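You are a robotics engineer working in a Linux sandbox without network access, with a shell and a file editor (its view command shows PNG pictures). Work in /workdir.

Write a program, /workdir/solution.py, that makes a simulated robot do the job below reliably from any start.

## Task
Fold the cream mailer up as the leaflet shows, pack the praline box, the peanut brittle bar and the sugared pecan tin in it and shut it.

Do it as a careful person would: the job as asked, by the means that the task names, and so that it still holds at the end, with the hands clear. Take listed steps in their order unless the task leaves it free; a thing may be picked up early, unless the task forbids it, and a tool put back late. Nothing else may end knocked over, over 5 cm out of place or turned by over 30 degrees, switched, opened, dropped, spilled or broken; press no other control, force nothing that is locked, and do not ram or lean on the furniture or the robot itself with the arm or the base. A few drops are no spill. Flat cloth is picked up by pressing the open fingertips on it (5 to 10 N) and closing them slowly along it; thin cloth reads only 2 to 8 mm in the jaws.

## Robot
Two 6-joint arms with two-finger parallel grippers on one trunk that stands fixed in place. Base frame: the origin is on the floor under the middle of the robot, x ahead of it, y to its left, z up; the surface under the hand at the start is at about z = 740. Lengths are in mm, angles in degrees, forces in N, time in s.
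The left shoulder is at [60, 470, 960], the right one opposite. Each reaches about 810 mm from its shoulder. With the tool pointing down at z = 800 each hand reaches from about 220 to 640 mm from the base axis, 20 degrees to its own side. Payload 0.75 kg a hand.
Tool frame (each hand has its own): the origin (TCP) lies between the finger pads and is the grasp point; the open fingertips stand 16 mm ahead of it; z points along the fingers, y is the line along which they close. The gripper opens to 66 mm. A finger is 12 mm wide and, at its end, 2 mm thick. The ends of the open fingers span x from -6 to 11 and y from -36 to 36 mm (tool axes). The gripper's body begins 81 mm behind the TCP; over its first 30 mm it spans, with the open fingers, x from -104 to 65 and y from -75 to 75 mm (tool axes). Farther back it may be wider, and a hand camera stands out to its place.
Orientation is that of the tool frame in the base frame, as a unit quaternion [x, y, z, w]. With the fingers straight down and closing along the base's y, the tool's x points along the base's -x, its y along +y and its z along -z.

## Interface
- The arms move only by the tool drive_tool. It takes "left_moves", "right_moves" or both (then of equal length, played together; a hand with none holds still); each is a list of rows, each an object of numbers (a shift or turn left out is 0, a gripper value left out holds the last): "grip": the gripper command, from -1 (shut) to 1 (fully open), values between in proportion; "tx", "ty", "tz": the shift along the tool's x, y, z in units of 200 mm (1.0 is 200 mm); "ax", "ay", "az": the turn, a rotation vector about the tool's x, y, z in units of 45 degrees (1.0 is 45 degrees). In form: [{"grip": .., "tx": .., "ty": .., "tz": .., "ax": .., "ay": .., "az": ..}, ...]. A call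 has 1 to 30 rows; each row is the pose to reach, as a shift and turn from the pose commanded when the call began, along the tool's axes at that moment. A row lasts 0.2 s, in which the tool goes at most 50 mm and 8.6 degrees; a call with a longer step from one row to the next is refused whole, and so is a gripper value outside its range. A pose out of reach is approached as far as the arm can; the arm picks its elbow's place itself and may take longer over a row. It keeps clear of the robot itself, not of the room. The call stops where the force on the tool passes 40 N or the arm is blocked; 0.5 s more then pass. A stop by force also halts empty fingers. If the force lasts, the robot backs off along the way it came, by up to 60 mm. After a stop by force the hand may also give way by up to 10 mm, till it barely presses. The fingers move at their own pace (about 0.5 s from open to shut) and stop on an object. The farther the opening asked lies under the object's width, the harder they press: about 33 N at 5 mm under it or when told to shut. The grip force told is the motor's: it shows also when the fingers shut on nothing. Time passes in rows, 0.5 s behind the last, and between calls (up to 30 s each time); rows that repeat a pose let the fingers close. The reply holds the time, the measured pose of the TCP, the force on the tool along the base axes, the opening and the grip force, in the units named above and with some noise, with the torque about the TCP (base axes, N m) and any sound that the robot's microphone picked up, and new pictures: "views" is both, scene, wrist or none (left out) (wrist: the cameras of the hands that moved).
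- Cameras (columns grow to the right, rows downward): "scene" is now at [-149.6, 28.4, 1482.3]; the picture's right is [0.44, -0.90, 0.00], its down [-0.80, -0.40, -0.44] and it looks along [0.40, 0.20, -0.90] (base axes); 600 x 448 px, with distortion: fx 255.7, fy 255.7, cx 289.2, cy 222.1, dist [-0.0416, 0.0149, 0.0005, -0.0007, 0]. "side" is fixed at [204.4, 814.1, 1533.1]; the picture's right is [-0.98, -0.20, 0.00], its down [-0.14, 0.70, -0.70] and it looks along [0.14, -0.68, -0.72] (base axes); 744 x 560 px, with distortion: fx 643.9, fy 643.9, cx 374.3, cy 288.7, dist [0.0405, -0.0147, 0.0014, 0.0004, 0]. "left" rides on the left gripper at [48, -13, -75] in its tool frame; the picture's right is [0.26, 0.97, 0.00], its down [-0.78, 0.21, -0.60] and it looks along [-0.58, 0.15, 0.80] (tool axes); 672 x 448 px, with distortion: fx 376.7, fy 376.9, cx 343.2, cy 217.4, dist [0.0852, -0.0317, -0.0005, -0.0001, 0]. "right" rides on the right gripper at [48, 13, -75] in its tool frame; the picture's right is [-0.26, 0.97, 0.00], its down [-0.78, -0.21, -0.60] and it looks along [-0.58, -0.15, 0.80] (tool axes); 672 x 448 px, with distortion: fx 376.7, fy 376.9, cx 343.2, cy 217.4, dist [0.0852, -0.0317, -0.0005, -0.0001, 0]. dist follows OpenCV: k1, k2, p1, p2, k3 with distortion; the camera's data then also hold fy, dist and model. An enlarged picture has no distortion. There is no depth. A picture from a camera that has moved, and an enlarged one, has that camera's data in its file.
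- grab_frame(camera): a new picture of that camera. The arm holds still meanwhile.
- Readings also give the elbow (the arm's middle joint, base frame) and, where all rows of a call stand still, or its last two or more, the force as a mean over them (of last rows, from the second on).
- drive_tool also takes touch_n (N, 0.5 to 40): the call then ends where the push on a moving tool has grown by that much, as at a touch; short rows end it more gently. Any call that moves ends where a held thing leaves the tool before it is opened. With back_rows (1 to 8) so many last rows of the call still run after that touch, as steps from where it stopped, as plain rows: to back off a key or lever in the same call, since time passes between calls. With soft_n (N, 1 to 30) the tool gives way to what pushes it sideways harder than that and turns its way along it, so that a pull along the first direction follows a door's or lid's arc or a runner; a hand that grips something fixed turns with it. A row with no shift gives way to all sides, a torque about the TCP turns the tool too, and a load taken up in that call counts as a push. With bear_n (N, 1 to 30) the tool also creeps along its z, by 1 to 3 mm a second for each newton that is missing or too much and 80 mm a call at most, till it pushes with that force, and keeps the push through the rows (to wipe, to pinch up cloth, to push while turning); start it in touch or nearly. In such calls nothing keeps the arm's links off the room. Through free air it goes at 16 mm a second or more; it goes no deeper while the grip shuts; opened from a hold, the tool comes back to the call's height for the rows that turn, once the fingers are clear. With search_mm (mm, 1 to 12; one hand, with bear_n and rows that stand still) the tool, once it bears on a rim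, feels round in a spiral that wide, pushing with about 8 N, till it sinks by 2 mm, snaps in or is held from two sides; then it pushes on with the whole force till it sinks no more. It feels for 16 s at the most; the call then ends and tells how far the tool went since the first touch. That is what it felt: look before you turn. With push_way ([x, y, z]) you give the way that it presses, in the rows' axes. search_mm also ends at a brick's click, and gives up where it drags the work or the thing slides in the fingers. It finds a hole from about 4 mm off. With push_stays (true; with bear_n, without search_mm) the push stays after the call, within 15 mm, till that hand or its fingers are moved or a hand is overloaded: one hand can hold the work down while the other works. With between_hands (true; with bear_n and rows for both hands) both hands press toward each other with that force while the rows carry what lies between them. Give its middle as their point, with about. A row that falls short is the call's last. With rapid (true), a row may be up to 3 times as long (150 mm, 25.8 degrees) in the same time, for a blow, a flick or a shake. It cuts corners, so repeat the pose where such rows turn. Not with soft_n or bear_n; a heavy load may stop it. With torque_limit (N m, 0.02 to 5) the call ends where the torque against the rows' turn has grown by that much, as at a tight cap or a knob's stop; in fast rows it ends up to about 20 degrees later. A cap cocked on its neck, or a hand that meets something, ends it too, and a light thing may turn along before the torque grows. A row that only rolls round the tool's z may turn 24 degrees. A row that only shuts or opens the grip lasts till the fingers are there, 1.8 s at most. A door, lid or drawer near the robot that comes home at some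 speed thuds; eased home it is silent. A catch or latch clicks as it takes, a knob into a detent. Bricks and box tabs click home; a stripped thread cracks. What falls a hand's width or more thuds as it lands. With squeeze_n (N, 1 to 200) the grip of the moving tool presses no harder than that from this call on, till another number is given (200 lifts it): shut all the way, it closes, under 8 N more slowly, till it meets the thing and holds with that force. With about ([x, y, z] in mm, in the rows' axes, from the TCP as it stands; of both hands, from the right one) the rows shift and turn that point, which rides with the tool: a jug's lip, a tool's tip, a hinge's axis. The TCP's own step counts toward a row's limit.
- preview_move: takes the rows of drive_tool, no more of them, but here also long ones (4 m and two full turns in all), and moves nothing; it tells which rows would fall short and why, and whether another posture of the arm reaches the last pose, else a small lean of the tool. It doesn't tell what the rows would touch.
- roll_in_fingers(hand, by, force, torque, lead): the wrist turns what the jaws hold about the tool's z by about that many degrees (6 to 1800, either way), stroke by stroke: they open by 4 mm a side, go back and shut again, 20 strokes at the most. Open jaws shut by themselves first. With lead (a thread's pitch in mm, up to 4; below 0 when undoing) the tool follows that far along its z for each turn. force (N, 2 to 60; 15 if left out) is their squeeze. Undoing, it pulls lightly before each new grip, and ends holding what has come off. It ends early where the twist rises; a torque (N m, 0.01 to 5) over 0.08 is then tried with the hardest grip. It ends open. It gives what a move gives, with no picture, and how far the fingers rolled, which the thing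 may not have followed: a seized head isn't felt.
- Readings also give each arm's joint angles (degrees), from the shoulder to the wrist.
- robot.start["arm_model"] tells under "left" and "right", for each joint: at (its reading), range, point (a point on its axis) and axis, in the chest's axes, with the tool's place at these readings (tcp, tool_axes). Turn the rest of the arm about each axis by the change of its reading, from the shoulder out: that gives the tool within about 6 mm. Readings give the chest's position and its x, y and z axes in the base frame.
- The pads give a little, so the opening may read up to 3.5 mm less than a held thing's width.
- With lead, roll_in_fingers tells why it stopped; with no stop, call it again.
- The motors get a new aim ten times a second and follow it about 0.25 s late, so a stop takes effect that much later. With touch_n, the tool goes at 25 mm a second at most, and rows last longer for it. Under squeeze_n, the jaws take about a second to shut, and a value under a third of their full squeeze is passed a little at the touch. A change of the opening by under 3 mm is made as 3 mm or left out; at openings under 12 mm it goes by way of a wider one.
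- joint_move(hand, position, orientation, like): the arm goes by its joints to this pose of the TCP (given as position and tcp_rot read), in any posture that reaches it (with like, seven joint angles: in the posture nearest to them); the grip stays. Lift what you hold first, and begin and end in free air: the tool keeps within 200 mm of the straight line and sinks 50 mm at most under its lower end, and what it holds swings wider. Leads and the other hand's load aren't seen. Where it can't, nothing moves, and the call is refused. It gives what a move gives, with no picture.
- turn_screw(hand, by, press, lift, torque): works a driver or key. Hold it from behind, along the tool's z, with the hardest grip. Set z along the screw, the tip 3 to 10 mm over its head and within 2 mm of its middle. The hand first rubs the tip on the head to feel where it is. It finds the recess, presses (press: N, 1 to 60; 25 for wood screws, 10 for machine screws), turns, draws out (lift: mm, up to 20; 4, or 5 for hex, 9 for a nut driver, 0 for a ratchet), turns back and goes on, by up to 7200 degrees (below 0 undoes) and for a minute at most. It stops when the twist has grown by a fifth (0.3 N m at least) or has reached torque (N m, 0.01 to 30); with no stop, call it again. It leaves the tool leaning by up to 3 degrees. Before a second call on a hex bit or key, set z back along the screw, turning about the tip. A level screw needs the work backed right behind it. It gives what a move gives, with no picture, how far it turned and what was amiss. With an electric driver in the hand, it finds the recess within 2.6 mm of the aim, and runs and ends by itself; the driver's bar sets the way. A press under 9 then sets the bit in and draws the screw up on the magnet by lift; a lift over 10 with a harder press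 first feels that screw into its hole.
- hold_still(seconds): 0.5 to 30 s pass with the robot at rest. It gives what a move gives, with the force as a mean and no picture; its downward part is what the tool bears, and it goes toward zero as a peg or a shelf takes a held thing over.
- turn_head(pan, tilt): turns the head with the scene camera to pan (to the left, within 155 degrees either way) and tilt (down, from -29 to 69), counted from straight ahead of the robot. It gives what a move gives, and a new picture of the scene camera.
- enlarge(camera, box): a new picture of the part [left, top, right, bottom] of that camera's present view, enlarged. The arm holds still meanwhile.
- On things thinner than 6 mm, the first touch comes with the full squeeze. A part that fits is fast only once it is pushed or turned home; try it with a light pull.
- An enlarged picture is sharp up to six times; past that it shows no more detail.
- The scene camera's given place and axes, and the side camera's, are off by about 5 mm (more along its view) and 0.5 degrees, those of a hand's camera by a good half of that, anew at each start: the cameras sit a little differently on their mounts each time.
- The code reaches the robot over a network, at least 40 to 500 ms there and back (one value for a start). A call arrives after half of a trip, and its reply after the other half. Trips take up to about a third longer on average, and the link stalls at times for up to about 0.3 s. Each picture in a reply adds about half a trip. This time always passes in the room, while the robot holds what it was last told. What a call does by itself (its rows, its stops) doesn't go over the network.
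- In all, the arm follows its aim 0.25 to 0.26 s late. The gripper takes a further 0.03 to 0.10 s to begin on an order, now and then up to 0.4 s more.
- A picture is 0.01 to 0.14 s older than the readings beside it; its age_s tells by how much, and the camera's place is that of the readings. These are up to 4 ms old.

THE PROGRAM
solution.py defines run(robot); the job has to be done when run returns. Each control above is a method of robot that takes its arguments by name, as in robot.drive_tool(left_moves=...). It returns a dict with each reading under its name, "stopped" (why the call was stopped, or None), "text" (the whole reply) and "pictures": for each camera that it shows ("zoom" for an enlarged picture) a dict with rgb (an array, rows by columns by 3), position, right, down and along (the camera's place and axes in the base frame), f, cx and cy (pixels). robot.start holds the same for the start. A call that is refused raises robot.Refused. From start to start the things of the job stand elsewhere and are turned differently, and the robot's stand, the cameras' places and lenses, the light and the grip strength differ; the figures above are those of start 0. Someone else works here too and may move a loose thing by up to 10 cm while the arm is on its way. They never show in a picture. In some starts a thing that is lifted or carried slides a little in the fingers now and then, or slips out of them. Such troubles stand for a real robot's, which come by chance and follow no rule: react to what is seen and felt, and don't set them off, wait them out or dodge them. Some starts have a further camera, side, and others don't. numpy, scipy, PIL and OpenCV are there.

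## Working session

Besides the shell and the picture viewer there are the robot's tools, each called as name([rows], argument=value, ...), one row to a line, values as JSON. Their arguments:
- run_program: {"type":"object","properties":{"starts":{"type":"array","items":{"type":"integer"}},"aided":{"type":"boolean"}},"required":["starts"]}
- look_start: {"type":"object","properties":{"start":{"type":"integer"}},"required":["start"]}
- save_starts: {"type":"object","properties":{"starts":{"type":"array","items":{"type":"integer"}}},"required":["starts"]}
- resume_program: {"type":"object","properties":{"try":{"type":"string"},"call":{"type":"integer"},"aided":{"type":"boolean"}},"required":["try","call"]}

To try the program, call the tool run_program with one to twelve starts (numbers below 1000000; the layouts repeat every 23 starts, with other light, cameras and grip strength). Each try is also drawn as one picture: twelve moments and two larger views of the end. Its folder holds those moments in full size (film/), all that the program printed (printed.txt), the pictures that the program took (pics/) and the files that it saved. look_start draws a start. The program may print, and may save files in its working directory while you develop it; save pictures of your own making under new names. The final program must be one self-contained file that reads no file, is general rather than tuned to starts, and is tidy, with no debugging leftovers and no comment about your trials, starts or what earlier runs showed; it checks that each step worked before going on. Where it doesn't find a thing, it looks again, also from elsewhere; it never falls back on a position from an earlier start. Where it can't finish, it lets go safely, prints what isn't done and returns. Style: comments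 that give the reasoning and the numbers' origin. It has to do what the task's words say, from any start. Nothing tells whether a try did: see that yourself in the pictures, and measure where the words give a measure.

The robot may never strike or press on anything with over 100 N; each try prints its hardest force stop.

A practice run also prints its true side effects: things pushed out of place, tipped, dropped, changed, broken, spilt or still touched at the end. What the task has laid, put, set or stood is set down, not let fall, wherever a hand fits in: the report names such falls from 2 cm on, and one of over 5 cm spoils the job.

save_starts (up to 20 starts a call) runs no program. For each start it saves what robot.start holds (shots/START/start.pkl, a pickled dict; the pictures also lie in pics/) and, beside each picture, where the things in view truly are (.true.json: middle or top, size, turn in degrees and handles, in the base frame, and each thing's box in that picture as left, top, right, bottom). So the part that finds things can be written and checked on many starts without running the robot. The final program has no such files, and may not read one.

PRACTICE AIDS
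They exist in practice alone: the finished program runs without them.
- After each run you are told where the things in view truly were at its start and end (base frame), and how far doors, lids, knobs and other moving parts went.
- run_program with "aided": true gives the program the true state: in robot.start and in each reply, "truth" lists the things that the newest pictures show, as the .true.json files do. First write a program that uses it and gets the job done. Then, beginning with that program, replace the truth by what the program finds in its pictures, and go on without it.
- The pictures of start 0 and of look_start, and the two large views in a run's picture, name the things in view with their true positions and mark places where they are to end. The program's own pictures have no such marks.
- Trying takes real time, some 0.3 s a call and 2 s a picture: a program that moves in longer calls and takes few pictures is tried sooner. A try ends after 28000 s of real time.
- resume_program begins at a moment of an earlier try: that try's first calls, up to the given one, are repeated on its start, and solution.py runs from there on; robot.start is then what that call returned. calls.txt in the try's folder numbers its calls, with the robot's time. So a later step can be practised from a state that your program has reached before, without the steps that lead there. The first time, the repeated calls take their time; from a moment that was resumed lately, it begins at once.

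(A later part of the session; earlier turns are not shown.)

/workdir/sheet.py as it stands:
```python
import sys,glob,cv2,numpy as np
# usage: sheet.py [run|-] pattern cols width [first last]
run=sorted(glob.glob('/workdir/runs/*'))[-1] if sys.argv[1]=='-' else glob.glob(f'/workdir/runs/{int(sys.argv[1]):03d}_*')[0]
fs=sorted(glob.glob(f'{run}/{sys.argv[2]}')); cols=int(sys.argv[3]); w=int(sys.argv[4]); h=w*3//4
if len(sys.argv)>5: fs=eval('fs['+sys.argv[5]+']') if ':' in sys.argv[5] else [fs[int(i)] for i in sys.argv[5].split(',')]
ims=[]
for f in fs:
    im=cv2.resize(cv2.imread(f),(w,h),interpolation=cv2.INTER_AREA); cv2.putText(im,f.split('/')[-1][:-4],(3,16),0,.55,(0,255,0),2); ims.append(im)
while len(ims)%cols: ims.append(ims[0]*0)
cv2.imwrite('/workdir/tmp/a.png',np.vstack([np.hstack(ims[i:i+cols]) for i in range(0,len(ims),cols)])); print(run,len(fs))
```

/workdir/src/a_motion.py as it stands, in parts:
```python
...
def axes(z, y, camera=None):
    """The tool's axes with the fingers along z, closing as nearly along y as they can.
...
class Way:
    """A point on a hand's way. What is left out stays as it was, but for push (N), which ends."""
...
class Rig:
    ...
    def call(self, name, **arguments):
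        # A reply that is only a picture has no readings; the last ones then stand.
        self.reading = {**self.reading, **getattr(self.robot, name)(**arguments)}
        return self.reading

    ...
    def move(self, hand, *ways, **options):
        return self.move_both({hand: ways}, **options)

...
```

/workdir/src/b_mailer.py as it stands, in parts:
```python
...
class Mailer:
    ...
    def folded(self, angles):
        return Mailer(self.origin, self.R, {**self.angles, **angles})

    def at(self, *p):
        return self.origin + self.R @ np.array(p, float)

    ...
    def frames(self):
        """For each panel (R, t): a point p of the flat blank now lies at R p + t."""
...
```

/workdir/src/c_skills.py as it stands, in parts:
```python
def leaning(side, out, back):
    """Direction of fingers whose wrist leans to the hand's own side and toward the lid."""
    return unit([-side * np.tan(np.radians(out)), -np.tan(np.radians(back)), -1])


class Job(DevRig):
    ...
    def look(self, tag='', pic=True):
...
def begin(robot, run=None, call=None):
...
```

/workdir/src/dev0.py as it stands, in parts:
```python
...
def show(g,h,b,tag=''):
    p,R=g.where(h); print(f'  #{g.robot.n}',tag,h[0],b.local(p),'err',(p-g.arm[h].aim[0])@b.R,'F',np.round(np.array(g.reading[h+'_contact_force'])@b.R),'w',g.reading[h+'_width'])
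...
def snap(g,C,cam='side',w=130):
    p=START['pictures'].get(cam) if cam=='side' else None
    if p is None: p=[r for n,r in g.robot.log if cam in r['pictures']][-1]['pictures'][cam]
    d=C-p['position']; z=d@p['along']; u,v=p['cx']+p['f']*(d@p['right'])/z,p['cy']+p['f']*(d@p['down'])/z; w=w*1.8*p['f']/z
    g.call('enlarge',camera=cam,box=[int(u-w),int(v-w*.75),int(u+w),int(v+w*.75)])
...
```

```bash
cd /workdir && cat src/a_motion.py src/b_mailer.py src/dev0.py
```

```text
import cv2
import numpy as np
from scipy.ndimage import map_coordinates
from scipy.optimize import least_squares
from scipy.spatial.transform import Rotation

HANDS = ("left", "right")
# +1 for the right arm; also the side of the mailer (its x) that the hand works on.
SIDE = {"left": -1, "right": 1}
OTHER = {"left": "right", "right": "left"}
X, Y, Z = np.eye(3)


class Trouble(Exception):
    """A step did not work out."""


# ------------------------------------------------------------------ geometry

def unit(v):
    v = np.asarray(v, float)
    return v / np.linalg.norm(v)


def sin(a):
    return np.sin(np.radians(a))


def cos(a):
    return np.cos(np.radians(a))


def wrap(a, period=360):
    return (a + period / 2) % period - period / 2


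def rot(v):
    return cv2.Rodrigues(np.radians(np.asarray(v, float)))[0]


def rotvec(R):
    return Rotation.from_matrix(R).as_rotvec(degrees=True)


def rot_z(a):
    c, s = cos(a), sin(a)
    return np.array([[c, -s, 0], [s, c, 0], [0, 0, 1]])


def rot_y(a):
    c, s = cos(a), sin(a)
    return np.array([[c, 0, s], [0, 1, 0], [-s, 0, c]])


def axes(z, y, camera=None):
    """The tool's axes with the fingers along z, closing as nearly along y as they can.

    Of the two ways to do so, that with the hand camera toward `camera` is taken.
    """
    z = unit(z)
    y = unit(y - z * np.dot(y, z))
    if camera is not None and np.cross(y, z) @ camera < 0:
        y = -y
    return np.c_[np.cross(y, z), y, z]


# ------------------------------------------------------------------ the arms

TIP = np.array([2.5, 0.0, 15.0])        # middle of the fingertips' ends, from the TCP
UPPER_ARM = np.array([59.55, 0.0, 300.0])   # links as arm_model gives them
FOREARM = 300.0
HAND = TIP + [0, 0, 199.74]
JOINT_LOW = np.array([-170, -100, 22, -170, 8, -172])
JOINT_HIGH = np.array([170, 69.3, 172, 170, 123, 172])
# Degrees by which each joint gives way to 1 N m of push and of the arm's own weight,
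# from readings against commands.
GIVE = np.array([0.38, 0.22, 0.25, 0.9, 0.45, 2.3])
SAG = np.array([0.25, 0.15, 0.165, 0.9, 0.55, 0.5])


def shoulder(hand):
    return np.array([60.0, -470.0 * SIDE[hand], 960.0])


def chain(hand, q):
    """Fingertip point, tool axes, and a point on and the direction of each joint's axis."""
    m = SIDE[hand]
    waist = rot_z(m * q[0])
    fore = waist @ rot_y(q[1] + q[2])
    rolled = fore @ rot_z(m * q[3])
    R = rolled @ rot_y(q[4]) @ rot_z(m * q[5])
    root = shoulder(hand)
    elbow = root + waist @ rot_y(q[1]) @ UPPER_ARM
    wrist = elbow + FOREARM * fore[:, 2]
    points = np.array([root, root, elbow, wrist, wrist, wrist])
    ways = np.array([m * Z, waist[:, 1], waist[:, 1], m * fore[:, 2], rolled[:, 1], m * R[:, 2]])
    return wrist + R @ HAND, R, points, ways


def forward(hand, q):
    return chain(hand, q)[:2]


def inverse(hand, p, R):
    """Joint angles for a fingertip pose, elbow up and wrist bent forward."""
    m = SIDE[hand]
    w = p - R @ HAND - shoulder(hand)
    upper = np.linalg.norm(UPPER_ARM)
    crank = np.arctan2(UPPER_ARM[0], UPPER_ARM[2])
    bend = np.arccos(np.clip((w @ w - upper ** 2 - FOREARM ** 2) / (2 * upper * FOREARM), -1, 1))
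    lean = (np.arctan2(np.hypot(w[0], w[1]), w[2])
            - np.arctan2(FOREARM * np.sin(bend), upper + FOREARM * np.cos(bend)))
    yaw = np.arctan2(w[1], w[0])
    W = (rot_z(np.degrees(yaw)) @ rot_y(np.degrees(lean + bend))).T @ R
    return np.degrees([m * yaw, lean - crank, bend + crank, m * np.arctan2(W[1, 2], W[0, 2]),
                       np.arccos(np.clip(W[2, 2], -1, 1)), m * np.arctan2(W[2, 1], -W[2, 0])])


def joint_room(q):
    """Degrees left to the nearest joint limit (a stretched elbow is one); below 0 out of reach."""
    return min((q - JOINT_LOW).min(), (JOINT_HIGH - q).min())


def joint_loads(hand, q, push):
    """Torques (N m) of the arm's weight, and those needed to push with the fingertips."""
    p, R, points, ways = chain(hand, q)
    root, elbow, wrist = points[1:4]
    weight = np.zeros(6)
    # Masses (kg) and their places are fitted to the sag that the readings show.
    for joints, mass, at in ((2, 0.8, root + 0.62 * (elbow - root)),
                             (3, 0.9, elbow + 0.63 * (wrist - elbow)),
                             (6, 0.75, wrist + R @ [-15, 0, 70])):
        weight[:joints] += (np.cross(at - points, -9.81e-3 * mass * Z) * ways).sum(1)[:joints]
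    return weight, (np.cross(p - points, push) * ways).sum(1) / 1000


class Way:
    """A point on a hand's way. What is left out stays as it was, but for push (N), which ends."""

    def __init__(self, p=None, R=None, width=None, push=(0, 0, 0), step=None):
        self.p = None if p is None else np.array(p, float)
        self.R, self.width, self.step = R, width, step
        self.push = np.array(push, float)


class Arm:
    """Turns true fingertip poses into the commands that bring the soft arm there."""

    def __init__(self, hand, reading):
        self.hand = hand
        self.zero = np.zeros(6)             # true joint angles minus those read
        self.shift = np.zeros(3)            # what is then still missing to the true fingertips
        self.width = reading[hand + "_width"]
        self.restart(*self.read(reading))

    def read(self, reading):
        R = Rotation.from_quat(reading[self.hand + "_tcp_rot"]).as_matrix()
        return reading[self.hand + "_position"] + R @ TIP, R

    def true(self, reading):
        return self.pose(inverse(self.hand, *self.read(reading)))

    def pose(self, q):
        p, R = forward(self.hand, q + self.zero)
        return p + self.shift, R

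    def joints(self, p, R, like=None):
        """With `like`, the last joint stays on that posture's side of its stop, and short of it."""
        q = inverse(self.hand, p - self.shift, R) - self.zero
        roll = wrap(q[5]) if like is None else like[5] + wrap(q[5] - like[5])
        q[5] = np.clip(roll, JOINT_LOW[5] + 0.5, JOINT_HIGH[5] - 0.5)
        return q

    def restart(self, p, R):
        self.sent = (p, R)
        self.q = inverse(self.hand, p, R)
        self.lead = np.zeros(6)
        self.push = np.zeros(3)

    @property
    def aim(self):
        return self.pose(self.q)

    def command(self, q, lead, push):
        """The pose to ask for: ahead by the sag, by the friction and by what the push needs."""
        weight, pushing = joint_loads(self.hand, q, push)
        friction = np.array([0.27, 0.25, 0.3, 0.1, 0.06, 0.3]) + [0, 0.06, 0.07, 0, 0, 0] * abs(weight)
        return forward(self.hand, q + GIVE * pushing - SAG * weight + friction * lead)

    def plan(self, ways, step):
        """One state for each row: joints, friction lead, push, opening and the pose to ask for."""
        (p, R), q, lead, push, width = self.aim, self.q, self.lead, self.push, self.width
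        rows = []
        for way in ways:
            shift = np.zeros(3) if way.p is None else way.p - p
            turn = np.zeros(3) if way.R is None else rotvec(R.T @ way.R)
            width = width if way.width is None else way.width
            n = int(max(np.linalg.norm(shift) / (way.step or step), np.linalg.norm(turn) / 5.5,
                        np.linalg.norm(way.push - push) / 6) - 1e-3) + 1
            times = np.arange(1, n + 1.0)
            if np.linalg.norm(shift) > 13 * n:
                # From speed the soft joints overshoot by millimetres and stick there: ease off.
                times = np.r_[times[:-1], n - 0.4, n - 0.12, n]
            for t in times / n:
                new = self.joints(p + t * shift, R @ rot(t * turn), q)
                if joint_room(new) < min(0, joint_room(q)) or abs(new - q).max() > 45:
                    raise Trouble(f"the {self.hand} arm does not reach {np.round(p + t * shift)}, joints {np.round(new)}")
                now = push + t * (way.push - push)
                # A joint that turns back by 0.2 degrees is led through its friction band;
                # at rest against something the friction fades.
                resting = way.p is None and way.R is None and now.any()
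                lead, q = np.clip(lead + (new - q) / 0.1, -1, 1) * (not resting), new
                last, new = rows[-1][4] if rows else self.sent, self.command(q, lead, now)
                swing = rotvec(last[1].T @ new[1])
                parts = int(max(np.linalg.norm(new[0] - last[0]) / 45, np.linalg.norm(swing) / 8)) + 1
                for u in np.arange(1, parts + 1) / parts:      # keeps within a row's limits
                    rows.append((q, lead, now, width, (last[0] + u * (new[0] - last[0]), last[1] @ rot(u * swing))))
            p, R, push = p + shift, R @ rot(turn), way.push
        return rows

    def as_row(self, state):
        (p0, R0), (p, R) = self.sent, state[4]
        shift = R0.T @ (p - R @ TIP - p0 + R0 @ TIP) / 200
        values = [*shift, *rotvec(R0.T @ R) / 45, np.clip(state[3] / 33 - 1, -1, 1)]
        return dict(zip(("tx", "ty", "tz", "ax", "ay", "az", "grip"), map(float, values)))


class Rig:
    """Both arms and the newest reading."""

    def __init__(self, robot):
        self.robot = robot
        self.reading = robot.start
        self.arm = {hand: Arm(hand, robot.start) for hand in HANDS}

    def call(self, name, **arguments):
        # A reply that is only a picture has no readings; the last ones then stand.
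        self.reading = {**self.reading, **getattr(self.robot, name)(**arguments)}
        return self.reading

    def where(self, hand):
        return self.arm[hand].true(self.reading)

    def jump(self, hand, p, R, like=None):
        """By the joints, through free air. It also makes the commanded pose known again."""
        arm = self.arm[hand]
        q = arm.joints(np.asarray(p, float), R, like)
        lead = np.clip((q - inverse(hand, *arm.read(self.reading))) / 0.5, -1, 1)
        p, R = arm.command(q, lead, np.zeros(3))
        self.call("joint_move", hand=hand, position=(p - R @ TIP).tolist(),
                  orientation=Rotation.from_matrix(R).as_quat().tolist(),
                  like=np.insert(q, 2, 0).tolist())
        arm.q, arm.lead, arm.push, arm.sent = q, lead, np.zeros(3), (p, R)

    def move(self, hand, *ways, **options):
        return self.move_both({hand: ways}, **options)

    def move_both(self, ways, step=24, **options):
        plans = {hand: self.arm[hand].plan(way, step) for hand, way in ways.items()}
        count = max(map(len, plans.values()))
        for first in range(0, count, 30):
            rows = {}
            for hand, plan in plans.items():
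                arm = self.arm[hand]
                part = [plan[min(i, len(plan) - 1)] for i in range(first, min(count, first + 30))]
                rows[hand + "_moves"] = [arm.as_row(state) for state in part]
                arm.q, arm.lead, arm.push, arm.width, arm.sent = part[-1]
            verdict = self.robot.preview_move(**rows)["text"]
            if "fall short" in verdict:
                raise Trouble(verdict)
            self.call("drive_tool", **rows, **options)
            if self.reading["stopped"]:
                raise Trouble("the arm was stopped: " + str(self.reading["stopped"]))
        return self.reading


# ------------------------------------------------------------------ the mailer
# Its frame: the middle of the floor panel's underside; x along the long side, y toward the
# lid, z up. All outlines are measured from pictures of the flat blank.

CARD = 3.0


def mirrored(half):
    return half + [(-x, y) for x, y in half[::-1]]


def make_panels():
    """name: (parent, a point of the crease, its axis, outline when flat). Parents come first."""
    panels = {
        "floor": (None, (0, 0), X, mirrored([(93.3, -44), (93.3, 44)])),
        "front": ("floor", (0, -44), -X, mirrored(
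            [(0, -95.6), (5.3, -97), (9.3, -101), (10.7, -106.3), (89.8, -106.3), (89.8, -44)])),
        "back": ("floor", (0, 44), X, mirrored([(89.8, 44), (89.8, 107.3)])),
        "lid": ("back", (0, 107.3), X, mirrored([(82.1, 107.3), (82.1, 191.8)])),
        "tuck": ("lid", (0, 191.8), X, mirrored(
            [(77, 191.8), (77, 226), (75.4, 234.6), (70.5, 242), (63, 246.8), (54.5, 248.4)])),
    }
    ear = [(89.8, 47), (124.5, 47), (128.3, 50.7), (128.3, 88.5), (104, 103.5), (89.8, 104.7)]
    sides = {
        "outer": ("floor", 93.3, [(93.3, -44), (97, -45.4), (156, -45.4), (156, 45.4), (97, 45.4), (93.3, 44)]),
        "top": ("outer", 156.4, [(156.4, -41), (163.1, -41), (163.1, 41), (156.4, 41)]),
        "inner": ("top", 163.1, [(163.1, -41), (222, -38), (222, 38), (163.1, 41)]),
        "front ear": ("front", 89.8, [(x, -y) for x, y in ear]),
        "back ear": ("back", 89.8, ear),
        "wing": ("lid", 82.1, [(82.1, 109.8), (91, 111), (100, 114.2), (109, 119.5), (118, 126.8),
                               (126.5, 135.6), (135, 146), (135, 166.3), (82.1, 184.8)]),
    }
    for hand, side in SIDE.items():
        for name, (parent, x, outline) in sides.items():
            parent = f"{hand} {parent}" if parent in sides else parent
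            panels[f"{hand} {name}"] = (parent, (side * x, 0), -side * Y, [(side * u, v) for u, v in outline])
    return {name: (parent, np.array([*point, CARD / 2]), axis, np.array(outline, float))
            for name, (parent, point, axis, outline) in panels.items()}


PANELS = make_panels()
CREASES = list(PANELS)[1:]


class Mailer:
    """Where the mailer stands and how far each crease is folded (0 flat, 90 square)."""

    def __init__(self, origin, R, angles=None):
        self.origin, self.R = np.array(origin, float), R
        self.angles = {**dict.fromkeys(CREASES, 0.0), **(angles or {})}

    def folded(self, angles):
        return Mailer(self.origin, self.R, {**self.angles, **angles})

    def at(self, *p):
        return self.origin + self.R @ np.array(p, float)

    def local(self, p):
        return (p - self.origin) @ self.R

    @property
    def yaw(self):
        return np.degrees(np.arctan2(self.R[1, 0], self.R[0, 0]))

    def frames(self):
        """For each panel (R, t): a point p of the flat blank now lies at R p + t."""
        frames = {"floor": (self.R, self.origin)}
        for name in CREASES:
            parent, point, axis, _ = PANELS[name]
            R, t = frames[parent]
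            turned = R @ rot(axis * self.angles[name])
            frames[name] = (turned, t + R @ point - turned @ point)
        return frames

    def on(self, name, *p):
        R, t = self.frames()[name]
        return R @ np.array(p, float) + t
import pickle,os,sys
DRY=os.environ.get('DRY')
np.set_printoptions(precision=1,suppress=True,linewidth=200)
class Count:
    def __init__(s,robot): s._r=robot; s.n=0; s.start=robot.start; s.Refused=robot.Refused; s.log=[]
    def __getattr__(s,name):
        def f(**k):
            s.n+=1; r=getattr(s._r,name)(**k)
            if r['pictures']: s.log.append((s.n,r))
            for l in r['text'].split('\n'):
                if any(w in l for w in ('sound','heard','click','thud')): print('   ',s.n,l)
            return r
        return f
def myname(n): return n[13:].replace('lid wing','wing').replace('wall top','top').replace(' wall','').replace(' flap','')
def short(n): return ''.join(w[0] for w in n.replace('wing','W').replace('top','T').replace('tuck','K').replace('lid','D').split())
KNOWN={}
def pivot(n):
    P=PANELS[n]; y={'front ear':-76.1,'back ear':76.4,'wing':147.9}.get(n.split(' ',1)[-1],P[1][1]); return P[1][0],y,1.5
def true_mailer(T,known=KNOWN):
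    ms=[t for t in T if t['name']=='cream mailer']; parts={myname(t['name']):t for t in T if 'now' in t}
    known.update({n:t['now'] for n,t in parts.items()})
    if not ms: return None,parts,None
    m=ms[0]
    hid=[]
    for n in parts:
        k=PANELS[n][0]
        while k!='floor':
            if k not in parts and k not in hid: hid.append(k)
            k=PANELS[k][0]
    mk=lambda x:Mailer(x[:3],rot_z(x[3])@rot([x[4],x[5],0]),{**known,**dict(zip(hid,x[6:]))})
    def res(x):
        b=mk(x); F=b.frames(); o=[b.at(0,0,1.5)-m['centre'],[wrap(x[3]-m['yaw']),np.hypot(x[4],x[5])-m['tilt']],[.003*(v-known.get(k,0)) for k,v in zip(hid,x[6:])]]
        for n,t in parts.items(): o+=[F[n][0]@pivot(n)+F[n][1]-t['pivot'],60*(F[n][0]@PANELS[n][2]-t['axis'])]
        return np.concatenate(o)
    x=least_squares(res,[*m['centre'],m['yaw'],-m['tilt']-.01,0.01,*[known.get(k,0) for k in hid]],loss='soft_l1').x
    if m['tilt']<.6 and abs(x[2]-740)<1.5: x[2]=740; x[4:6]=0
    known.update(zip(hid,x[6:]))
    return mk(x),parts,m
def truth(g,pic=False,tag=''):
    if pic: g.call('grab_frame',camera='scene')
    if 'truth' not in g.reading: return
    b,parts,m=true_mailer(g.reading['truth'])
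    if b is None: print('  no mailer',tag); return g.box
    print(f"  #{g.robot.n} {tag} t{g.reading['t']:.0f}",b.origin[:2],round(b.yaw,1),f"tilt{m['tilt']}" if m['tilt'] else '',' '.join(f"{short(n)}{'=' if n in parts else '~'}{v:.0f}" for n,v in b.angles.items() if abs(v)>1.5))
    return b
def show(g,h,b,tag=''):
    p,R=g.where(h); print(f'  #{g.robot.n}',tag,h[0],b.local(p),'err',(p-g.arm[h].aim[0])@b.R,'F',np.round(np.array(g.reading[h+'_contact_force'])@b.R),'w',g.reading[h+'_width'])
def lean(x,y,close):
    """tool leaning to mailer x, y by these angles"""
    return axes([-np.tan(np.radians(x)),-np.tan(np.radians(y)),-1],np.array(close,float))
class DevRig(Rig):
    states={}
    rd={}
    def keep(s):
        s.rd[s.robot.n]={k:v for k,v in s.reading.items() if k not in ('pictures','arm_model')}; pickle.dump(s.rd,open('readings.pkl','wb'))
        s.states[s.robot.n]=({h:dict(a.__dict__) for h,a in s.arm.items()},dict(KNOWN),dict(getattr(s,'extra',{}))); pickle.dump(s.states,open('states.pkl','wb'))
    def call(s,*a,**k): r=Rig.call(s,*a,**k); s.keep(); return r
    def jump(s,*a,**k): Rig.jump(s,*a,**k); s.keep()
def resume(robot,run,call):
    import glob
    g=DevRig.__new__(DevRig); g.robot=Count(robot); g.reading=robot.start; g.robot.n=call
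    st,kn,g.extra=pickle.load(open(glob.glob(f'/workdir/runs/{run:03d}_*')[0]+'/states.pkl','rb'))[call]; KNOWN.update(kn)
    g.arm={h:Arm.__new__(Arm) for h in HANDS}
    for h in HANDS: g.arm[h].__dict__.update(st[h])
    return g
START=pickle.load(open('/workdir/shots/4/start.pkl','rb'))
def setup(robot,park=True):
    g=DevRig(Count(robot)); g.arm['left'].zero=np.array([.27,-.86,.72,1.01,-1.1,.15]); g.arm['right'].zero=np.array([.16,-.43,.36,.81,-1.1,5.17])
    g.arm['left'].shift=-4.4*Z; g.arm['right'].shift=-5.2*Z
    if park:
        D=axes(-Z,Y); g.jump('left',[330,350,950],D); g.jump('right',[330,-350,950],D); g.call('turn_head',pan=0,tilt=55)
    return g
def snap(g,C,cam='side',w=130):
    p=START['pictures'].get(cam) if cam=='side' else None
    if p is None: p=[r for n,r in g.robot.log if cam in r['pictures']][-1]['pictures'][cam]
    d=C-p['position']; z=d@p['along']; u,v=p['cx']+p['f']*(d@p['right'])/z,p['cy']+p['f']*(d@p['down'])/z; w=w*1.8*p['f']/z
    g.call('enlarge',camera=cam,box=[int(u-w),int(v-w*.75),int(u+w),int(v+w*.75)])
def touch(g,h,p,R=None,width=None,force=0,above=12):
    g.move(h,Way(p+above*Z,R,width),Way(p-1*Z,step=3))
    for i in range(6):
        q=g.where(h)[0]
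        if q[2]-g.arm[h].aim[0][2]>2: break
        g.move(h,Way(g.arm[h].aim[0]-3*Z,step=3))
    q=g.where(h)[0]
    if force: g.move(h,Way(q,push=-force*Z))
    return q
def tipzoom(g,h,s,w=66,r=45):
    """enlarge the hand camera around the fingertip on tool side s"""
    p=START['pictures'][h]; st=START; R=Rotation.from_quat(st[h+'_tcp_rot']).as_matrix()
    d=st[h+'_position']+R@(TIP+[0,s*w/2,-3])-p['position']; z=d@p['along']; u,v=p['cx']+p['f']*(d@p['right'])/z,p['cy']+p['f']*(d@p['down'])/z
    g.call('enlarge',camera=h,box=[int(u-r*4/3),int(v-r),int(u+r*4/3),int(v+r)])
```

resume_program(try="041_start4", call=235, aided=true)

```text
start 4: the program ran to its end; ended at 333 s after 25 calls; force stops 0; side effects: gift box is still touched; gift box right front ear is still touched; picture: runs/042_start4/film.png
truly, at the start (base frame, mm): cream mailer middle [353.0, -24.0, 741.0], turned -94.0 degrees; praline box middle [559.0, 249.0, 748.0], turned 8.0 degrees; cream mailer inside top [357.0, -25.0, 743.0], turned -94.0 degrees; peanut brittle bar middle [391.0, -324.0, 748.0], turned 33.0 degrees; sugared pecan tin middle [629.0, -235.0, 748.0], turned 49.0 degrees; cream mailer right outer wall middle [345.0, -149.0, 741.0], turned to -0.0 degrees (shut 90.0, open 0.0); cream mailer right wall top middle [343.0, -184.0, 741.0], turned to -0.0 degrees (shut 90.0, open 0.0); cream mailer right front ear middle [273.0, -128.0, 741.0], turned to -0.0 degrees (shut 90.0, open 0.0); cream mailer right inner wall middle [341.0, -218.0, 741.0], turned to -0.0 degrees (shut 90.0, open 0.0); cream mailer right back ear middle [420.0, -138.0, 741.0], turned to 0.0 degrees (shut 90.0, open 0.0); cream mailer left front ear middle [287.0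, 89.0, 741.0], turned to -0.0 degrees (shut 90.0, open 0.0); cream mailer front wall middle [278.0, -20.0, 741.0], turned to -0.0 degrees (shut 90.0, open 0.0); cream mailer left outer wall middle [361.0, 100.0, 741.0], turned to -0.0 degrees (shut 90.0, open 0.0); cream mailer left wall top middle [363.0, 135.0, 741.0], turned to -0.0 degrees (shut 90.0, open 0.0); cream mailer back wall middle [429.0, -29.0, 741.0], turned to -0.0 degrees (shut 90.0, open 0.0); cream mailer left inner wall middle [366.0, 169.0, 741.0], turned to -0.0 degrees (shut 90.0, open 0.0)
truly, at the end (base frame, mm): cream mailer middle [370.0, -10.0, 741.0], turned -92.0 degrees; praline box middle [559.0, 249.0, 748.0], turned 8.0 degrees; cream mailer inside top [374.0, -11.0, 743.0], turned -92.0 degrees; peanut brittle bar middle [391.0, -324.0, 748.0], turned 33.0 degrees; sugared pecan tin middle [629.0, -235.0, 748.0], turned 49.0 degrees; cream mailer right front ear middle [338.0, -100.0, 774.0], turned to 88.5 degrees (shut 90.0, open 0.0); cream mailer right outer wall middle [367.0, -135.0, 748.0], turned to 11.7 degrees (shut 90.0, open 0.0); cream mailer front wall middle [322.0, -9.0, 772.0], turned to 82.1 degrees (shut 90.0, open 0.0); cream mailer right back ear middle [406.0, -104.0, 776.0], turned to 81.4 degrees (shut 90.0, open 0.0); cream mailer back wall middle [426.0, -12.0, 771.0], turned to 66.9 degrees (shut 90.0, open 0.0); cream mailer right wall top middle [366.0, -169.0, 755.0], turned to -0.7 degrees (shut 90.0, open 0.0); cream mailer left front ear middle [324.0, 100.0, 771.0], turned to -1.1 degrees (shut 90.0, open 0.0); cream mailer left outer wall middle [373.0, 115.0, 742.0], turned to 0.3 degrees (shut 90.0, open 0.0); cream mailer left back ear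 middle [429.0, 97.0, 769.0], turned to -1.1 degrees (shut 90.0, open 0.0); cream mailer right inner wall middle [365.0, -202.0, 761.0], turned to -0.3 degrees (shut 90.0, open 0.0); cream mailer lid middle [455.0, -13.0, 839.0], turned to 0.5 degrees (shut 90.0, open 0.0)
truly, parts that move: cream mailer right outer wall turns from 90 (shut) to 0 (open) degrees: -0 at the start, -0 to 30.6 on the way, 11.7 at the end; cream mailer right wall top turns from 90 (shut) to 0 (open) degrees: -0 at the start, -0.7 to 10.6 on the way, -0.7 at the end; cream mailer right front ear turns from 90 (shut) to 0 (open) degrees: -0 at the start, -0 to 88.5 on the way, 88.5 at the end; cream mailer right inner wall turns from 90 (shut) to 0 (open) degrees: -0 at the start, -0.3 to 9.7 on the way, -0.3 at the end; cream mailer right back ear turns from 90 (shut) to 0 (open) degrees: 0 at the start, 0 to 81.5 on the way, 81.4 at the end; cream mailer left front ear turns from 90 (shut) to 0 (open) degrees: -0 at the start, -1.1 to -0 on the way, -1.1 at the end; cream mailer front wall turns from 90 (shut) to 0 (open) degrees: -0 at the start, -0 to 84.1 on the way, 82.1 at the end; cream mailer left outer wall turns from 90 (shut) to 0 (open) degrees: -0 at the start, -0 to 0.3 on the way, 0.3 at the end
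  #236 x t304 [372.8  -4.9] -93.4  f=84 b=67 ro=12 rfe=83 rbe=82
  #240 50 t315 [372.8  -4.8] -93.4  f=84 b=67 ro=12 rfe=83 rbe~82
  #240  r [143.5 -18.9 110.5] err [-0.9  0.1  1.6] F [ 1. -0. -4.] w 65.5
  #242 90 t320 [372.8  -4.9] -93.4  f=84 b=67 ro~12 rfe=83 rbe=82
  #242  r [ 64.3 -20.  129.1] err [-0.4 -0.5  0.4] F [ 6. -3.  1.] w 65.5
  #244 135 t322 [372.8  -4.9] -93.4  f=84 b=67 ro~12 rfe=83 rbe=82
  #244  r [ 33.3 -20.3 105.3] err [-0.7 -1.7 -0.9] F [ 6. -3.  0.] w 49.6
  #246 178 t324 [372.8  -4.8] -93.4  f=84 b=67 ro=12 rfe=83 rbe=82
  #246  r [ 33.2 -19.   65.1] err [ 1.4 -1.  -2.9] F [ 7. -3.  0.] w 21.5
  #250 swapped t326 [372.8  -4.9] -93.4  f=84 b=67 ro=12 rfe=83 rbe=82
  #252 220 t328 [372.8  -4.8] -93.4  f=84 b=67 ro=12 rfe=83 rbe=82
  #252  r [ 79.4 -18.4  30.3] err [ 4.1 -0.4 -4.4] F [-1.  2.  2.] w 44.8
  #254 250 t330 [372.8  -4.8] -93.4  f=84 b=67 ro=12 rfe=83 rbe=82
  #254  r [ 90.7 -17.8  18. ] err [ 6.6  0.2 -4.7] F [-3.  2. -1.] w 27.4
  #256 270 t331 [372.8  -4.8] -93.4  f=84 b=67 ro=12 rfe=80 rbe=82
  #256  r [ 97.3 -17.   18.2] err [ 5.7  1.  -2.5] F [-7.  3. -3.] w 12.9
  #259 squeezed t333 [369.9 -10.3] -91.6  f=82 b=67 ro=12 rfe=88 rbe=81
  #259  r [ 89.2 -16.7  19. ] err [ 5.4  1.4 -1. ] F [ 9. -4.  2.] w 1.9
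```

```bash
cd /workdir && cat runs/042_start4/calls.txt | tail -30; cat exp/trace.py exp/boxtrace.py; cat src/chk.py; cat exp/opt.py; cat dry.py mk.sh
```

```text
231 295.9 s drive_tool
232 296.0 s preview_move
233 302.6 s drive_tool
234 302.7 s preview_move
235 304.5 s drive_tool
236 304.6 s grab_frame
237 304.8 s preview_move
238 310.1 s drive_tool
239 310.2 s preview_move
240 315.2 s drive_tool
241 315.3 s preview_move
242 319.5 s drive_tool
243 319.6 s preview_move
244 321.6 s drive_tool
245 321.8 s preview_move
246 323.6 s drive_tool
247 323.7 s preview_move
248 324.9 s drive_tool
249 325.0 s preview_move
250 326.4 s drive_tool
251 326.5 s preview_move
252 328.5 s drive_tool
253 328.7 s preview_move
254 330.0 s drive_tool
255 330.1 s preview_move
256 331.1 s drive_tool
257 331.2 s preview_move
258 332.6 s drive_tool
259 332.7 s grab_frame
260 332.9 s enlarge
import sys,glob
exec(open('/workdir/exp/opt.py').read())
run=sorted(glob.glob('/workdir/runs/*'))[-1] if sys.argv[1]=='-' else glob.glob(f'/workdir/runs/{int(sys.argv[1]):03d}_*')[0]
S=pickle.load(open(run+'/states.pkl','rb')); Rd=pickle.load(open(run+'/readings.pkl','rb')); h={'l':'left','r':'right'}[sys.argv[2]]
for n in sorted(S):
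    if not int(sys.argv[3])<=n<=int(sys.argv[4]): continue
    a=Arm.__new__(Arm); a.__dict__.update(S[n][0][h]); r=Rd[n]; b=Mailer(*S[n][2]['box']) if 'box' in S[n][2] else B(0,0,0)
    p,R=a.true(r); print(n,f"t{r['t']:.0f}",b.local(p),'err',(p-a.aim[0])@b.R,np.round(rotvec(R@a.aim[1].T)@b.R),'F',np.round(np.array(r[h+'_contact_force'])@b.R),'w',r[h+'_width'],r['stopped'] or '')
import pickle,sys,glob
run=sorted(glob.glob('/workdir/runs/*'))[-1] if sys.argv[1]=='-' else glob.glob(f'/workdir/runs/{int(sys.argv[1]):03d}_*')[0]
R=pickle.load(open(run+'/readings.pkl','rb')); last=None
for n,r in R.items():
    if 'truth' in r and int(sys.argv[2])<=n<=int(sys.argv[3]):
        v=[(t['centre'],t['yaw'],t['tilt']) for t in r['truth'] if t['name']=='cream mailer']
        if v!=last: print(n,r['t'],v)
        last=v
from scipy.spatial import cKDTree
def _box(x,y,z,n=5,m=9): return np.array([[a,b,c] for a in np.linspace(*x,n) for b in np.linspace(*y,m) for c in np.linspace(*z,n)],float)
_HP={}
def hand_parts(w):
    w=round(w)
    if w in _HP: return _HP[w]
    P={'rail':_box((-19,19),(-75,75),(-106,-79),4,16),'body':_box((-37,28),(-30,30),(-140,-90),4,5),'dummy':_box((-112,-37),(-22,22),(-140,-100),6,4),'wrist':_box((-26,28),(-28,28),(-225,-140),5,4),'cam':_box((38,65),(-25,25),(-97,-72),3,5)}
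    P={k:v-TIP for k,v in P.items()}
    for s in (-1,1):
        f=lambda ds:np.array([[a*(5.5+.32*min(d,68)),s*(w/2+(1-c)*.1*d+c*(2+.42*min(d,68))),-d] for d in ds for a in np.linspace(-1,1,5) for c in (0,.5,1)])
        P[f'f{s:+d}']=f(np.arange(24,95,4)); P[f't{s:+d}']=f(np.arange(0,24,3))
    _HP[w]=P; return P
_SDF={}
def _sdf(n):
    if n not in _SDF:
        im=np.zeros((1000,1000),'u1'); cv2.fillPoly(im,[np.round((PANELS[n][3]+500)*8).astype(int)],1,shift=3)
        _SDF[n]=cv2.distanceTransform(1-im,cv2.DIST_L2,5)-cv2.distanceTransform(im,cv2.DIST_L2,5)
    return _SDF[n]
def gaps(h,p,R,w,b=None,other=None,skip=()):
    out={}; F=b.frames() if b is not None else {}
    if other is not None: tree=cKDTree(np.vstack(list(hand_parts(other[2]).values()))@other[1].T+other[0])
    for k,v in hand_parts(w).items():
        P=v@R.T+p
        if k[0]!='t': out[k+'/table']=P[:,2].min()-740
        out[k+'/stand']=np.maximum(P[:,0]-180,P[:,2]-833).min()-8
        for n,(A,t) in F.items():
            if n in skip or (k[0],n) in skip: continue
            L=(P-t)@A; dz=np.maximum(abs(L[:,2]-1.5)-1.5,0); i=np.clip(np.round(L[:,:2]+500).astype(int),0,999); e=_sdf(n)[i[:,1],i[:,0]]
            d=np.hypot(np.maximum(e,0),dz); j=(e<0)&(dz<4)
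            if j.any() and (L[e<0,2].max()>1.5>L[e<0,2].min()): d=np.r_[d,-min(-e[j].min(),L[e<0,2].max(),3-L[e<0,2].min())]
            out[k+'/'+short(n)]=d.min()
        if other is not None: out[k+'/other']=tree.query(P)[0].min()-10
    out['room']=joint_room(inverse(h,p,R))
    return out
def near(h,p,R,w,b=None,other=None,lim=5,skip=()):
    return ', '.join(f'{k} {d:.0f}' for k,d in gaps(h,p,R,w,b,other,skip).items() if d<lim)
def draw(b,hands,name='/workdir/tmp/a.png',views=((20,35),(-90,0),(0,0),(0,90))):
    ims=[]
    for az,el in views:
        V=np.array([[1,0,0],[0,-sin(el),-cos(el)],[0,cos(el),-sin(el)]])@rot_z(az)@rot_z(90); c=b.at(0,20,70)
        pr=lambda P:np.round((P-c)@V.T[:,:2]*1.0+[260,210]).astype(int)
        im=np.full((400,520,3),255,'u1')
        for n,(A,t) in b.frames().items(): cv2.polylines(im,[pr(np.c_[PANELS[n][3],np.full(len(PANELS[n][3]),1.5)]@A.T+t)],True,(0,120,200),1)
        for (p,R,w),col in zip(hands,((200,0,0),(0,150,0))):
            for v in hand_parts(w).values(): cv2.polylines(im,[cv2.convexHull(pr(v@R.T+p))],True,col,1)
        ims.append(im)
    cv2.imwrite(name,np.vstack([np.hstack(ims[:2]),np.hstack(ims[2:])]))
import os; os.environ['DRY']='1'
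for f in ('a_motion','b_mailer','dev0','chk'): exec(open(f'/workdir/src/{f}.py').read())
def leaning(side, out, back): return unit([-side * np.tan(np.radians(out)), -np.tan(np.radians(back)), -1])
def B(cx=380,cy=0,yaw=-90,**a): return Mailer([cx,cy,740],rot_z(yaw),{k.replace('_',' '):v for k,v in a.items()})
def P(b,p,R,w): return b.at(*p),b.R@R,w
def fingerP(b,p,R,w,other): return P(b,p+R[:,1]*np.sign(R[:,1]@other)*w/2,R,w)
def search(f,lo,hi,n=500,seed=0):
    rng=np.random.default_rng(seed); lo,hi=np.array(lo,float),np.array(hi,float); X_=rng.uniform(lo,hi,(n//2,len(lo))); V=[f(x) for x in X_]; res=[]
    for i in np.argsort(V)[::-1][:3]:
        x,v=X_[i],V[i]
        for k in range(n//4):
            y=np.clip(x+rng.normal(size=len(x))*(hi-lo)*.08*(1-.8*k/(n//4)),lo,hi); u=f(y)
            if u>v: x,v=y,u
        res.append((round(v,1),np.round(x)))
    return res
def tilted(b,a):
    """floor raised about the back hinge by a, the back panel staying where it is"""
    R=b.R@rot(-a*X); h=np.array([0,44,1.5]); return Mailer(b.at(*h)-R@h,R,{**b.angles,'back':a})
"""kinematic dry run of solution.py: catches typos and reach errors"""
import pickle,sys,json,os,numpy as np
from scipy.spatial.transform import Rotation as Ro
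def box(x,y,z): return np.array([[a,b,c] for a in np.linspace(*x,5) for b in np.linspace(*y,5) for c in np.linspace(*z,5)],float)
HP=np.vstack([box((-19,19),(-75,75),(-106,-79)),box((-37,28),(-30,30),(-140,-90)),box((-105,-37),(-22,22),(-140,-100)),box((-26,28),(-28,28),(-225,-140)),box((38,65),(-25,25),(-97,-72))])
class Fake:
    class Refused(Exception): pass
    def __init__(s,n):
        s.start=pickle.load(open(f'/workdir/shots/{n}/start.pkl','rb')); s.start['truth']=json.load(open(f'/workdir/shots/{n}/pics/000_scene.true.json'))['things']; s.r=dict(s.start); s.start['truth'][0]['centre'][0]+=float(os.environ.get('DX',0))
    def joint_move(s,hand,position,orientation,like=None):
        s.r[hand+'_position']=list(position); s.r[hand+'_tcp_rot']=list(orientation); return dict(s.r)
    def drive_tool(s,**k):
        for h in ('left','right'):
            if h+'_moves' in k:
                a=np.array([[0]*6]+[[w.get(n,0) for n in ('tx','ty','tz','ax','ay','az')] for w in k[h+'_moves']]); assert len(a)<=31
                d=np.linalg.norm(np.diff(a[:,:3],axis=0),axis=1).max()*200; Q=Ro.from_rotvec(a[:,3:]*45,degrees=True); t=np.degrees((Q[:-1].inv()*Q[1:]).magnitude().max())
                assert d<50 and t<8.6,(d,t)
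                R=Ro.from_quat(s.r[h+'_tcp_rot'])
                for row,qq in zip(a,Q):
                    P=(R*qq).apply(HP)+s.r[h+'_position']+R.apply(row[:3]*200); c=np.maximum(P[:,0]-180,P[:,2]-833).min()
                    if c<5: print('stand',h,round(c),file=sys.stderr); break
                pass; s.r[h+'_position']=(s.r[h+'_position']+R.apply(a[-1,:3]*200)).tolist(); s.r[h+'_tcp_rot']=(R*Q[-1]).as_quat().tolist()
        return dict(s.r)
    def preview_move(s,**k): return {**s.r,'text':'every row is in reach'}
    def __getattr__(s,n): return lambda **k: dict(s.r)
os.environ['DRY']='1'
import runpy,io,contextlib
os.chdir('/workdir/tmp')
f=runpy.run_path('/workdir/solution.py')['run']
F=Fake(int(sys.argv[1]) if len(sys.argv)==2 else 4)
import re,glob
m=re.search(r'begin\(robot,(\d+),(\d+)\)',open('/workdir/solution.py').read())
if m:
    d=glob.glob(f'/workdir/runs/{int(m[1]):03d}_*')[0]; F.r.update(pickle.load(open(d+'/readings.pkl','rb'))[int(m[2])]); F.start=dict(F.r)
    for h,a in pickle.load(open(d+'/states.pkl','rb'))[int(m[2])][0].items():
        p,R=a['sent']; F.r[h+'_position']=(p-R@[2.5,0,15]).tolist(); F.r[h+'_tcp_rot']=Ro.from_matrix(R).as_quat().tolist()
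with contextlib.redirect_stdout(io.StringIO()): f(F)
print('dry ok')
#!/bin/bash
cd /workdir; cat src/a_motion.py src/b_mailer.py src/dev0.py src/chk.py src/c_skills.py exp/$1.py > solution.py
```

View /workdir/runs/042_start4/film.png

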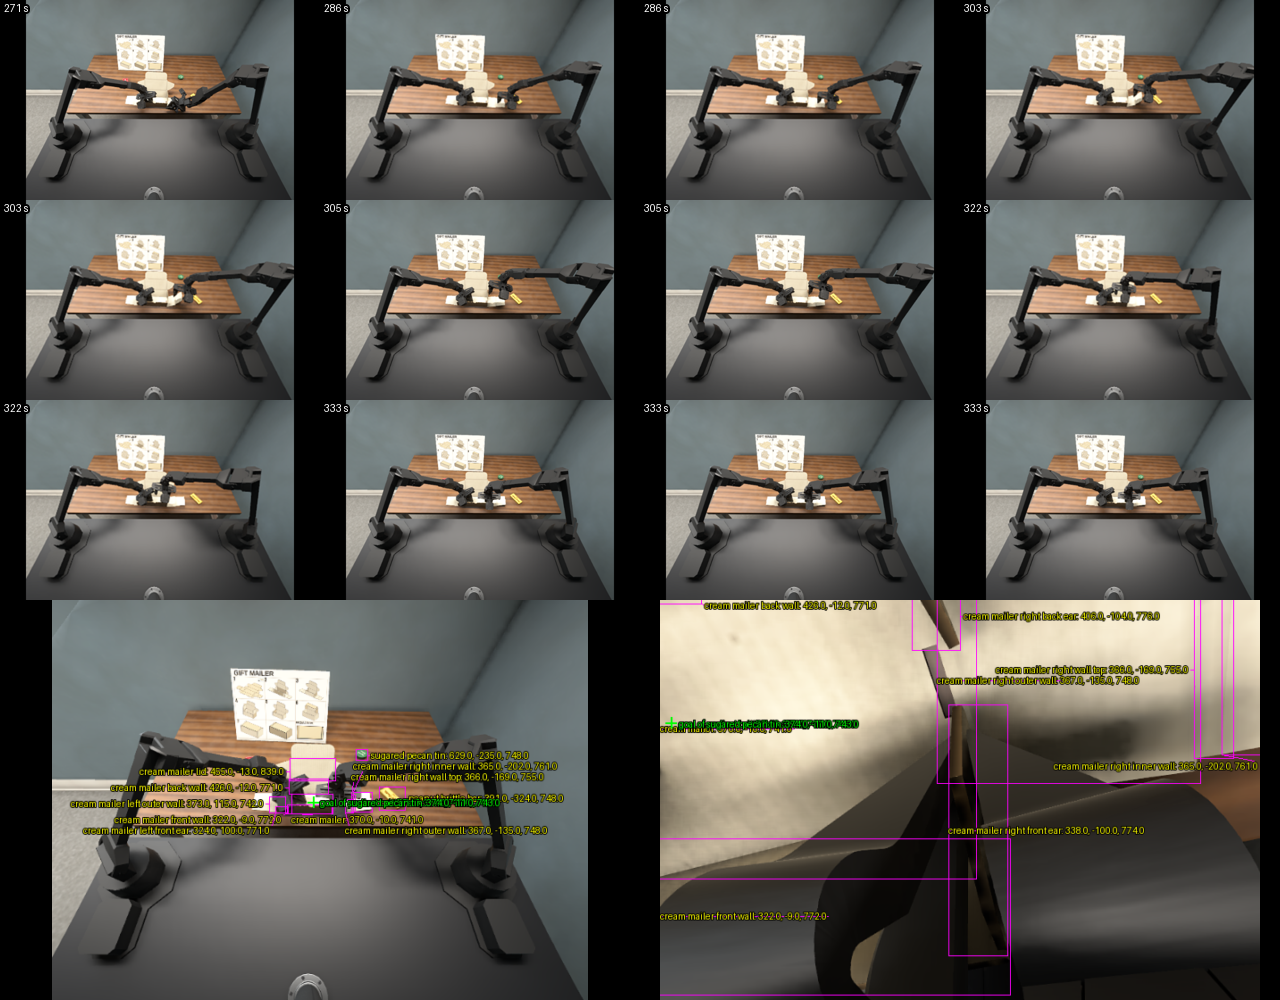

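```bash
cd /workdir && python3 exp/trace.py - r 235 246; python3 sheet.py - 'pics/*zoom.png' 2 600; ls runs/042_start4/pics runs/042_start4/film; python3 - <<'E'
import pickle
R=pickle.load(open('/workdir/runs/042_start4/readings.pkl','rb'))
for n in (236,238,240):
    for t in R[n]['truth']:
        if 'right' in t['name'] and 'wall' in t['name']: print(n,t)
E
```

```text
236 t304 [126.3 -25.7 118.9] err [-0.6 -2.  -1.1] [0. 0. 0.] F [ 5. -4. -0.] w 65.5 
238 t310 [188.4 -19.8  36.6] err [ 0.3 -0.2  0.1] [0. 0. 0.] F [ 1. -2. -4.] w 65.5 
240 t315 [143.5 -18.9 110.5] err [-0.9  0.1  1.6] [0. 0. 0.] F [ 1. -0. -4.] w 65.5 
242 t320 [ 64.3 -20.  129.1] err [-0.4 -0.5  0.4] [-0.  0. -0.] F [ 6. -3.  1.] w 65.5 
244 t322 [ 33.3 -20.3 105.3] err [-0.7 -1.7 -0.9] [ 0.  0. -0.] F [ 6. -3.  0.] w 49.6 
246 t324 [ 33.2 -19.   65.1] err [ 1.4 -1.  -2.9] [-0. -0. -0.] F [ 7. -3.  0.] w 21.5 
/workdir/runs/042_start4 1
runs/042_start4/film:
00_271s.png
01_286s.png
02_286s.png
03_303s.png
04_303s.png
05_305s.png
06_305s.png
07_322s.png
08_322s.png
09_333s.png
10_333s.png
11_333s.png

runs/042_start4/pics:
275_scene.json
275_scene.png
299_scene.json
299_scene.png
300_zoom.json
300_zoom.png
236 {'name': 'cream mailer right wall top', 'centre': [364.0, -163.0, 755.0], 'moves': 'turns', 'axis': [-1.0, 0.06, 0.0], 'pivot': [364.0, -160.0, 754.0], 'now': -0.7, 'shut_open': [90.0, 0.0]}
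236 {'name': 'cream mailer right outer wall', 'centre': [366.0, -129.0, 748.0], 'moves': 'turns', 'axis': [-1.0, 0.06, 0.0], 'pivot': [367.0, -98.0, 741.0], 'now': 11.7, 'shut_open': [90.0, 0.0]}
238 {'name': 'cream mailer right inner wall', 'centre': [362.0, -196.0, 761.0], 'handles': [[360.0, -219.0, 766.0]], 'moves': 'turns', 'axis': [-1.0, 0.06, 0.0], 'pivot': [363.0, -166.0, 756.0], 'now': -0.3, 'shut_open': [90.0, 0.0]}
238 {'name': 'cream mailer right wall top', 'centre': [364.0, -163.0, 755.0], 'moves': 'turns', 'axis': [-1.0, 0.06, 0.0], 'pivot': [364.0, -160.0, 754.0], 'now': -0.7, 'shut_open': [90.0, 0.0]}
238 {'name': 'cream mailer right outer wall', 'centre': [366.0, -129.0, 748.0], 'moves': 'turns', 'axis': [-1.0, 0.06, 0.0], 'pivot': [367.0, -98.0, 741.0], 'now': 11.7, 'shut_open': [90.0, 0.0]}
240 {'name': 'cream mailer right wall top', 'centre': [364.0, -163.0, 755.0], 'moves': 'turns', 'axis': [-1.0, 0.06, 0.0], 'pivot': [364.0, -160.0, 754.0], 'now': -0.7, 'shut_open': [90.0, 0.0]}
240 {'name': 'cream mailer right inner wall', 'centre': [362.0, -196.0, 761.0], 'handles': [[360.0, -219.0, 766.0]], 'moves': 'turns', 'axis': [-1.0, 0.06, 0.0], 'pivot': [363.0, -166.0, 756.0], 'now': -0.3, 'shut_open': [90.0, 0.0]}
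240 {'name': 'cream mailer right outer wall', 'centre': [366.0, -129.0, 748.0], 'moves': 'turns', 'axis': [-1.0, 0.06, 0.0], 'pivot': [367.0, -98.0, 741.0], 'now': 11.7, 'shut_open': [90.0, 0.0]}
```

```bash
cd /workdir && cat > exp/e23.py <<'E'
def run(robot):
    g=begin(robot,42,238)
    hand='right'; s=1
    R=g.box.R@axes(leaning(s,45,0),X,Y); inward=R[:,1]*np.sign(R[:,1]@g.box.R@(-s*X))
    snap(g,g.box.at(190,-18,30),w=50); g.call('grab_frame',camera='right')
    for a in (15,20,25,30,40):
        A,t=g.box.folded({'right outer':a}).frames()['right inner']
        g.move(hand,Way(A@[222,-18,0]+t+15*R[:,2]+33*inward,R,66,step=8))
        g.call('grab_frame',camera='right'); g.look(a,False); show(g,hand,g.box)
        if a in (20,30): snap(g,g.box.at(190,-18,50),w=50)
E
./mk.sh e23; cat sheet.py
```

```text
import sys,glob,cv2,numpy as np
# usage: sheet.py [run|-] pattern cols width [first last]
run=sorted(glob.glob('/workdir/runs/*'))[-1] if sys.argv[1]=='-' else glob.glob(f'/workdir/runs/{int(sys.argv[1]):03d}_*')[0]
fs=sorted(glob.glob(f'{run}/{sys.argv[2]}')); cols=int(sys.argv[3]); w=int(sys.argv[4]); h=w*3//4
if len(sys.argv)>5: fs=eval('fs['+sys.argv[5]+']') if ':' in sys.argv[5] else [fs[int(i)] for i in sys.argv[5].split(',')]
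ims=[]
for f in fs:
    im=cv2.resize(cv2.imread(f),(w,h),interpolation=cv2.INTER_AREA); cv2.putText(im,f.split('/')[-1][:-4],(3,16),0,.55,(0,255,0),2); ims.append(im)
while len(ims)%cols: ims.append(ims[0]*0)
cv2.imwrite('/workdir/tmp/a.png',np.vstack([np.hstack(ims[i:i+cols]) for i in range(0,len(ims),cols)])); print(run,len(fs))
```

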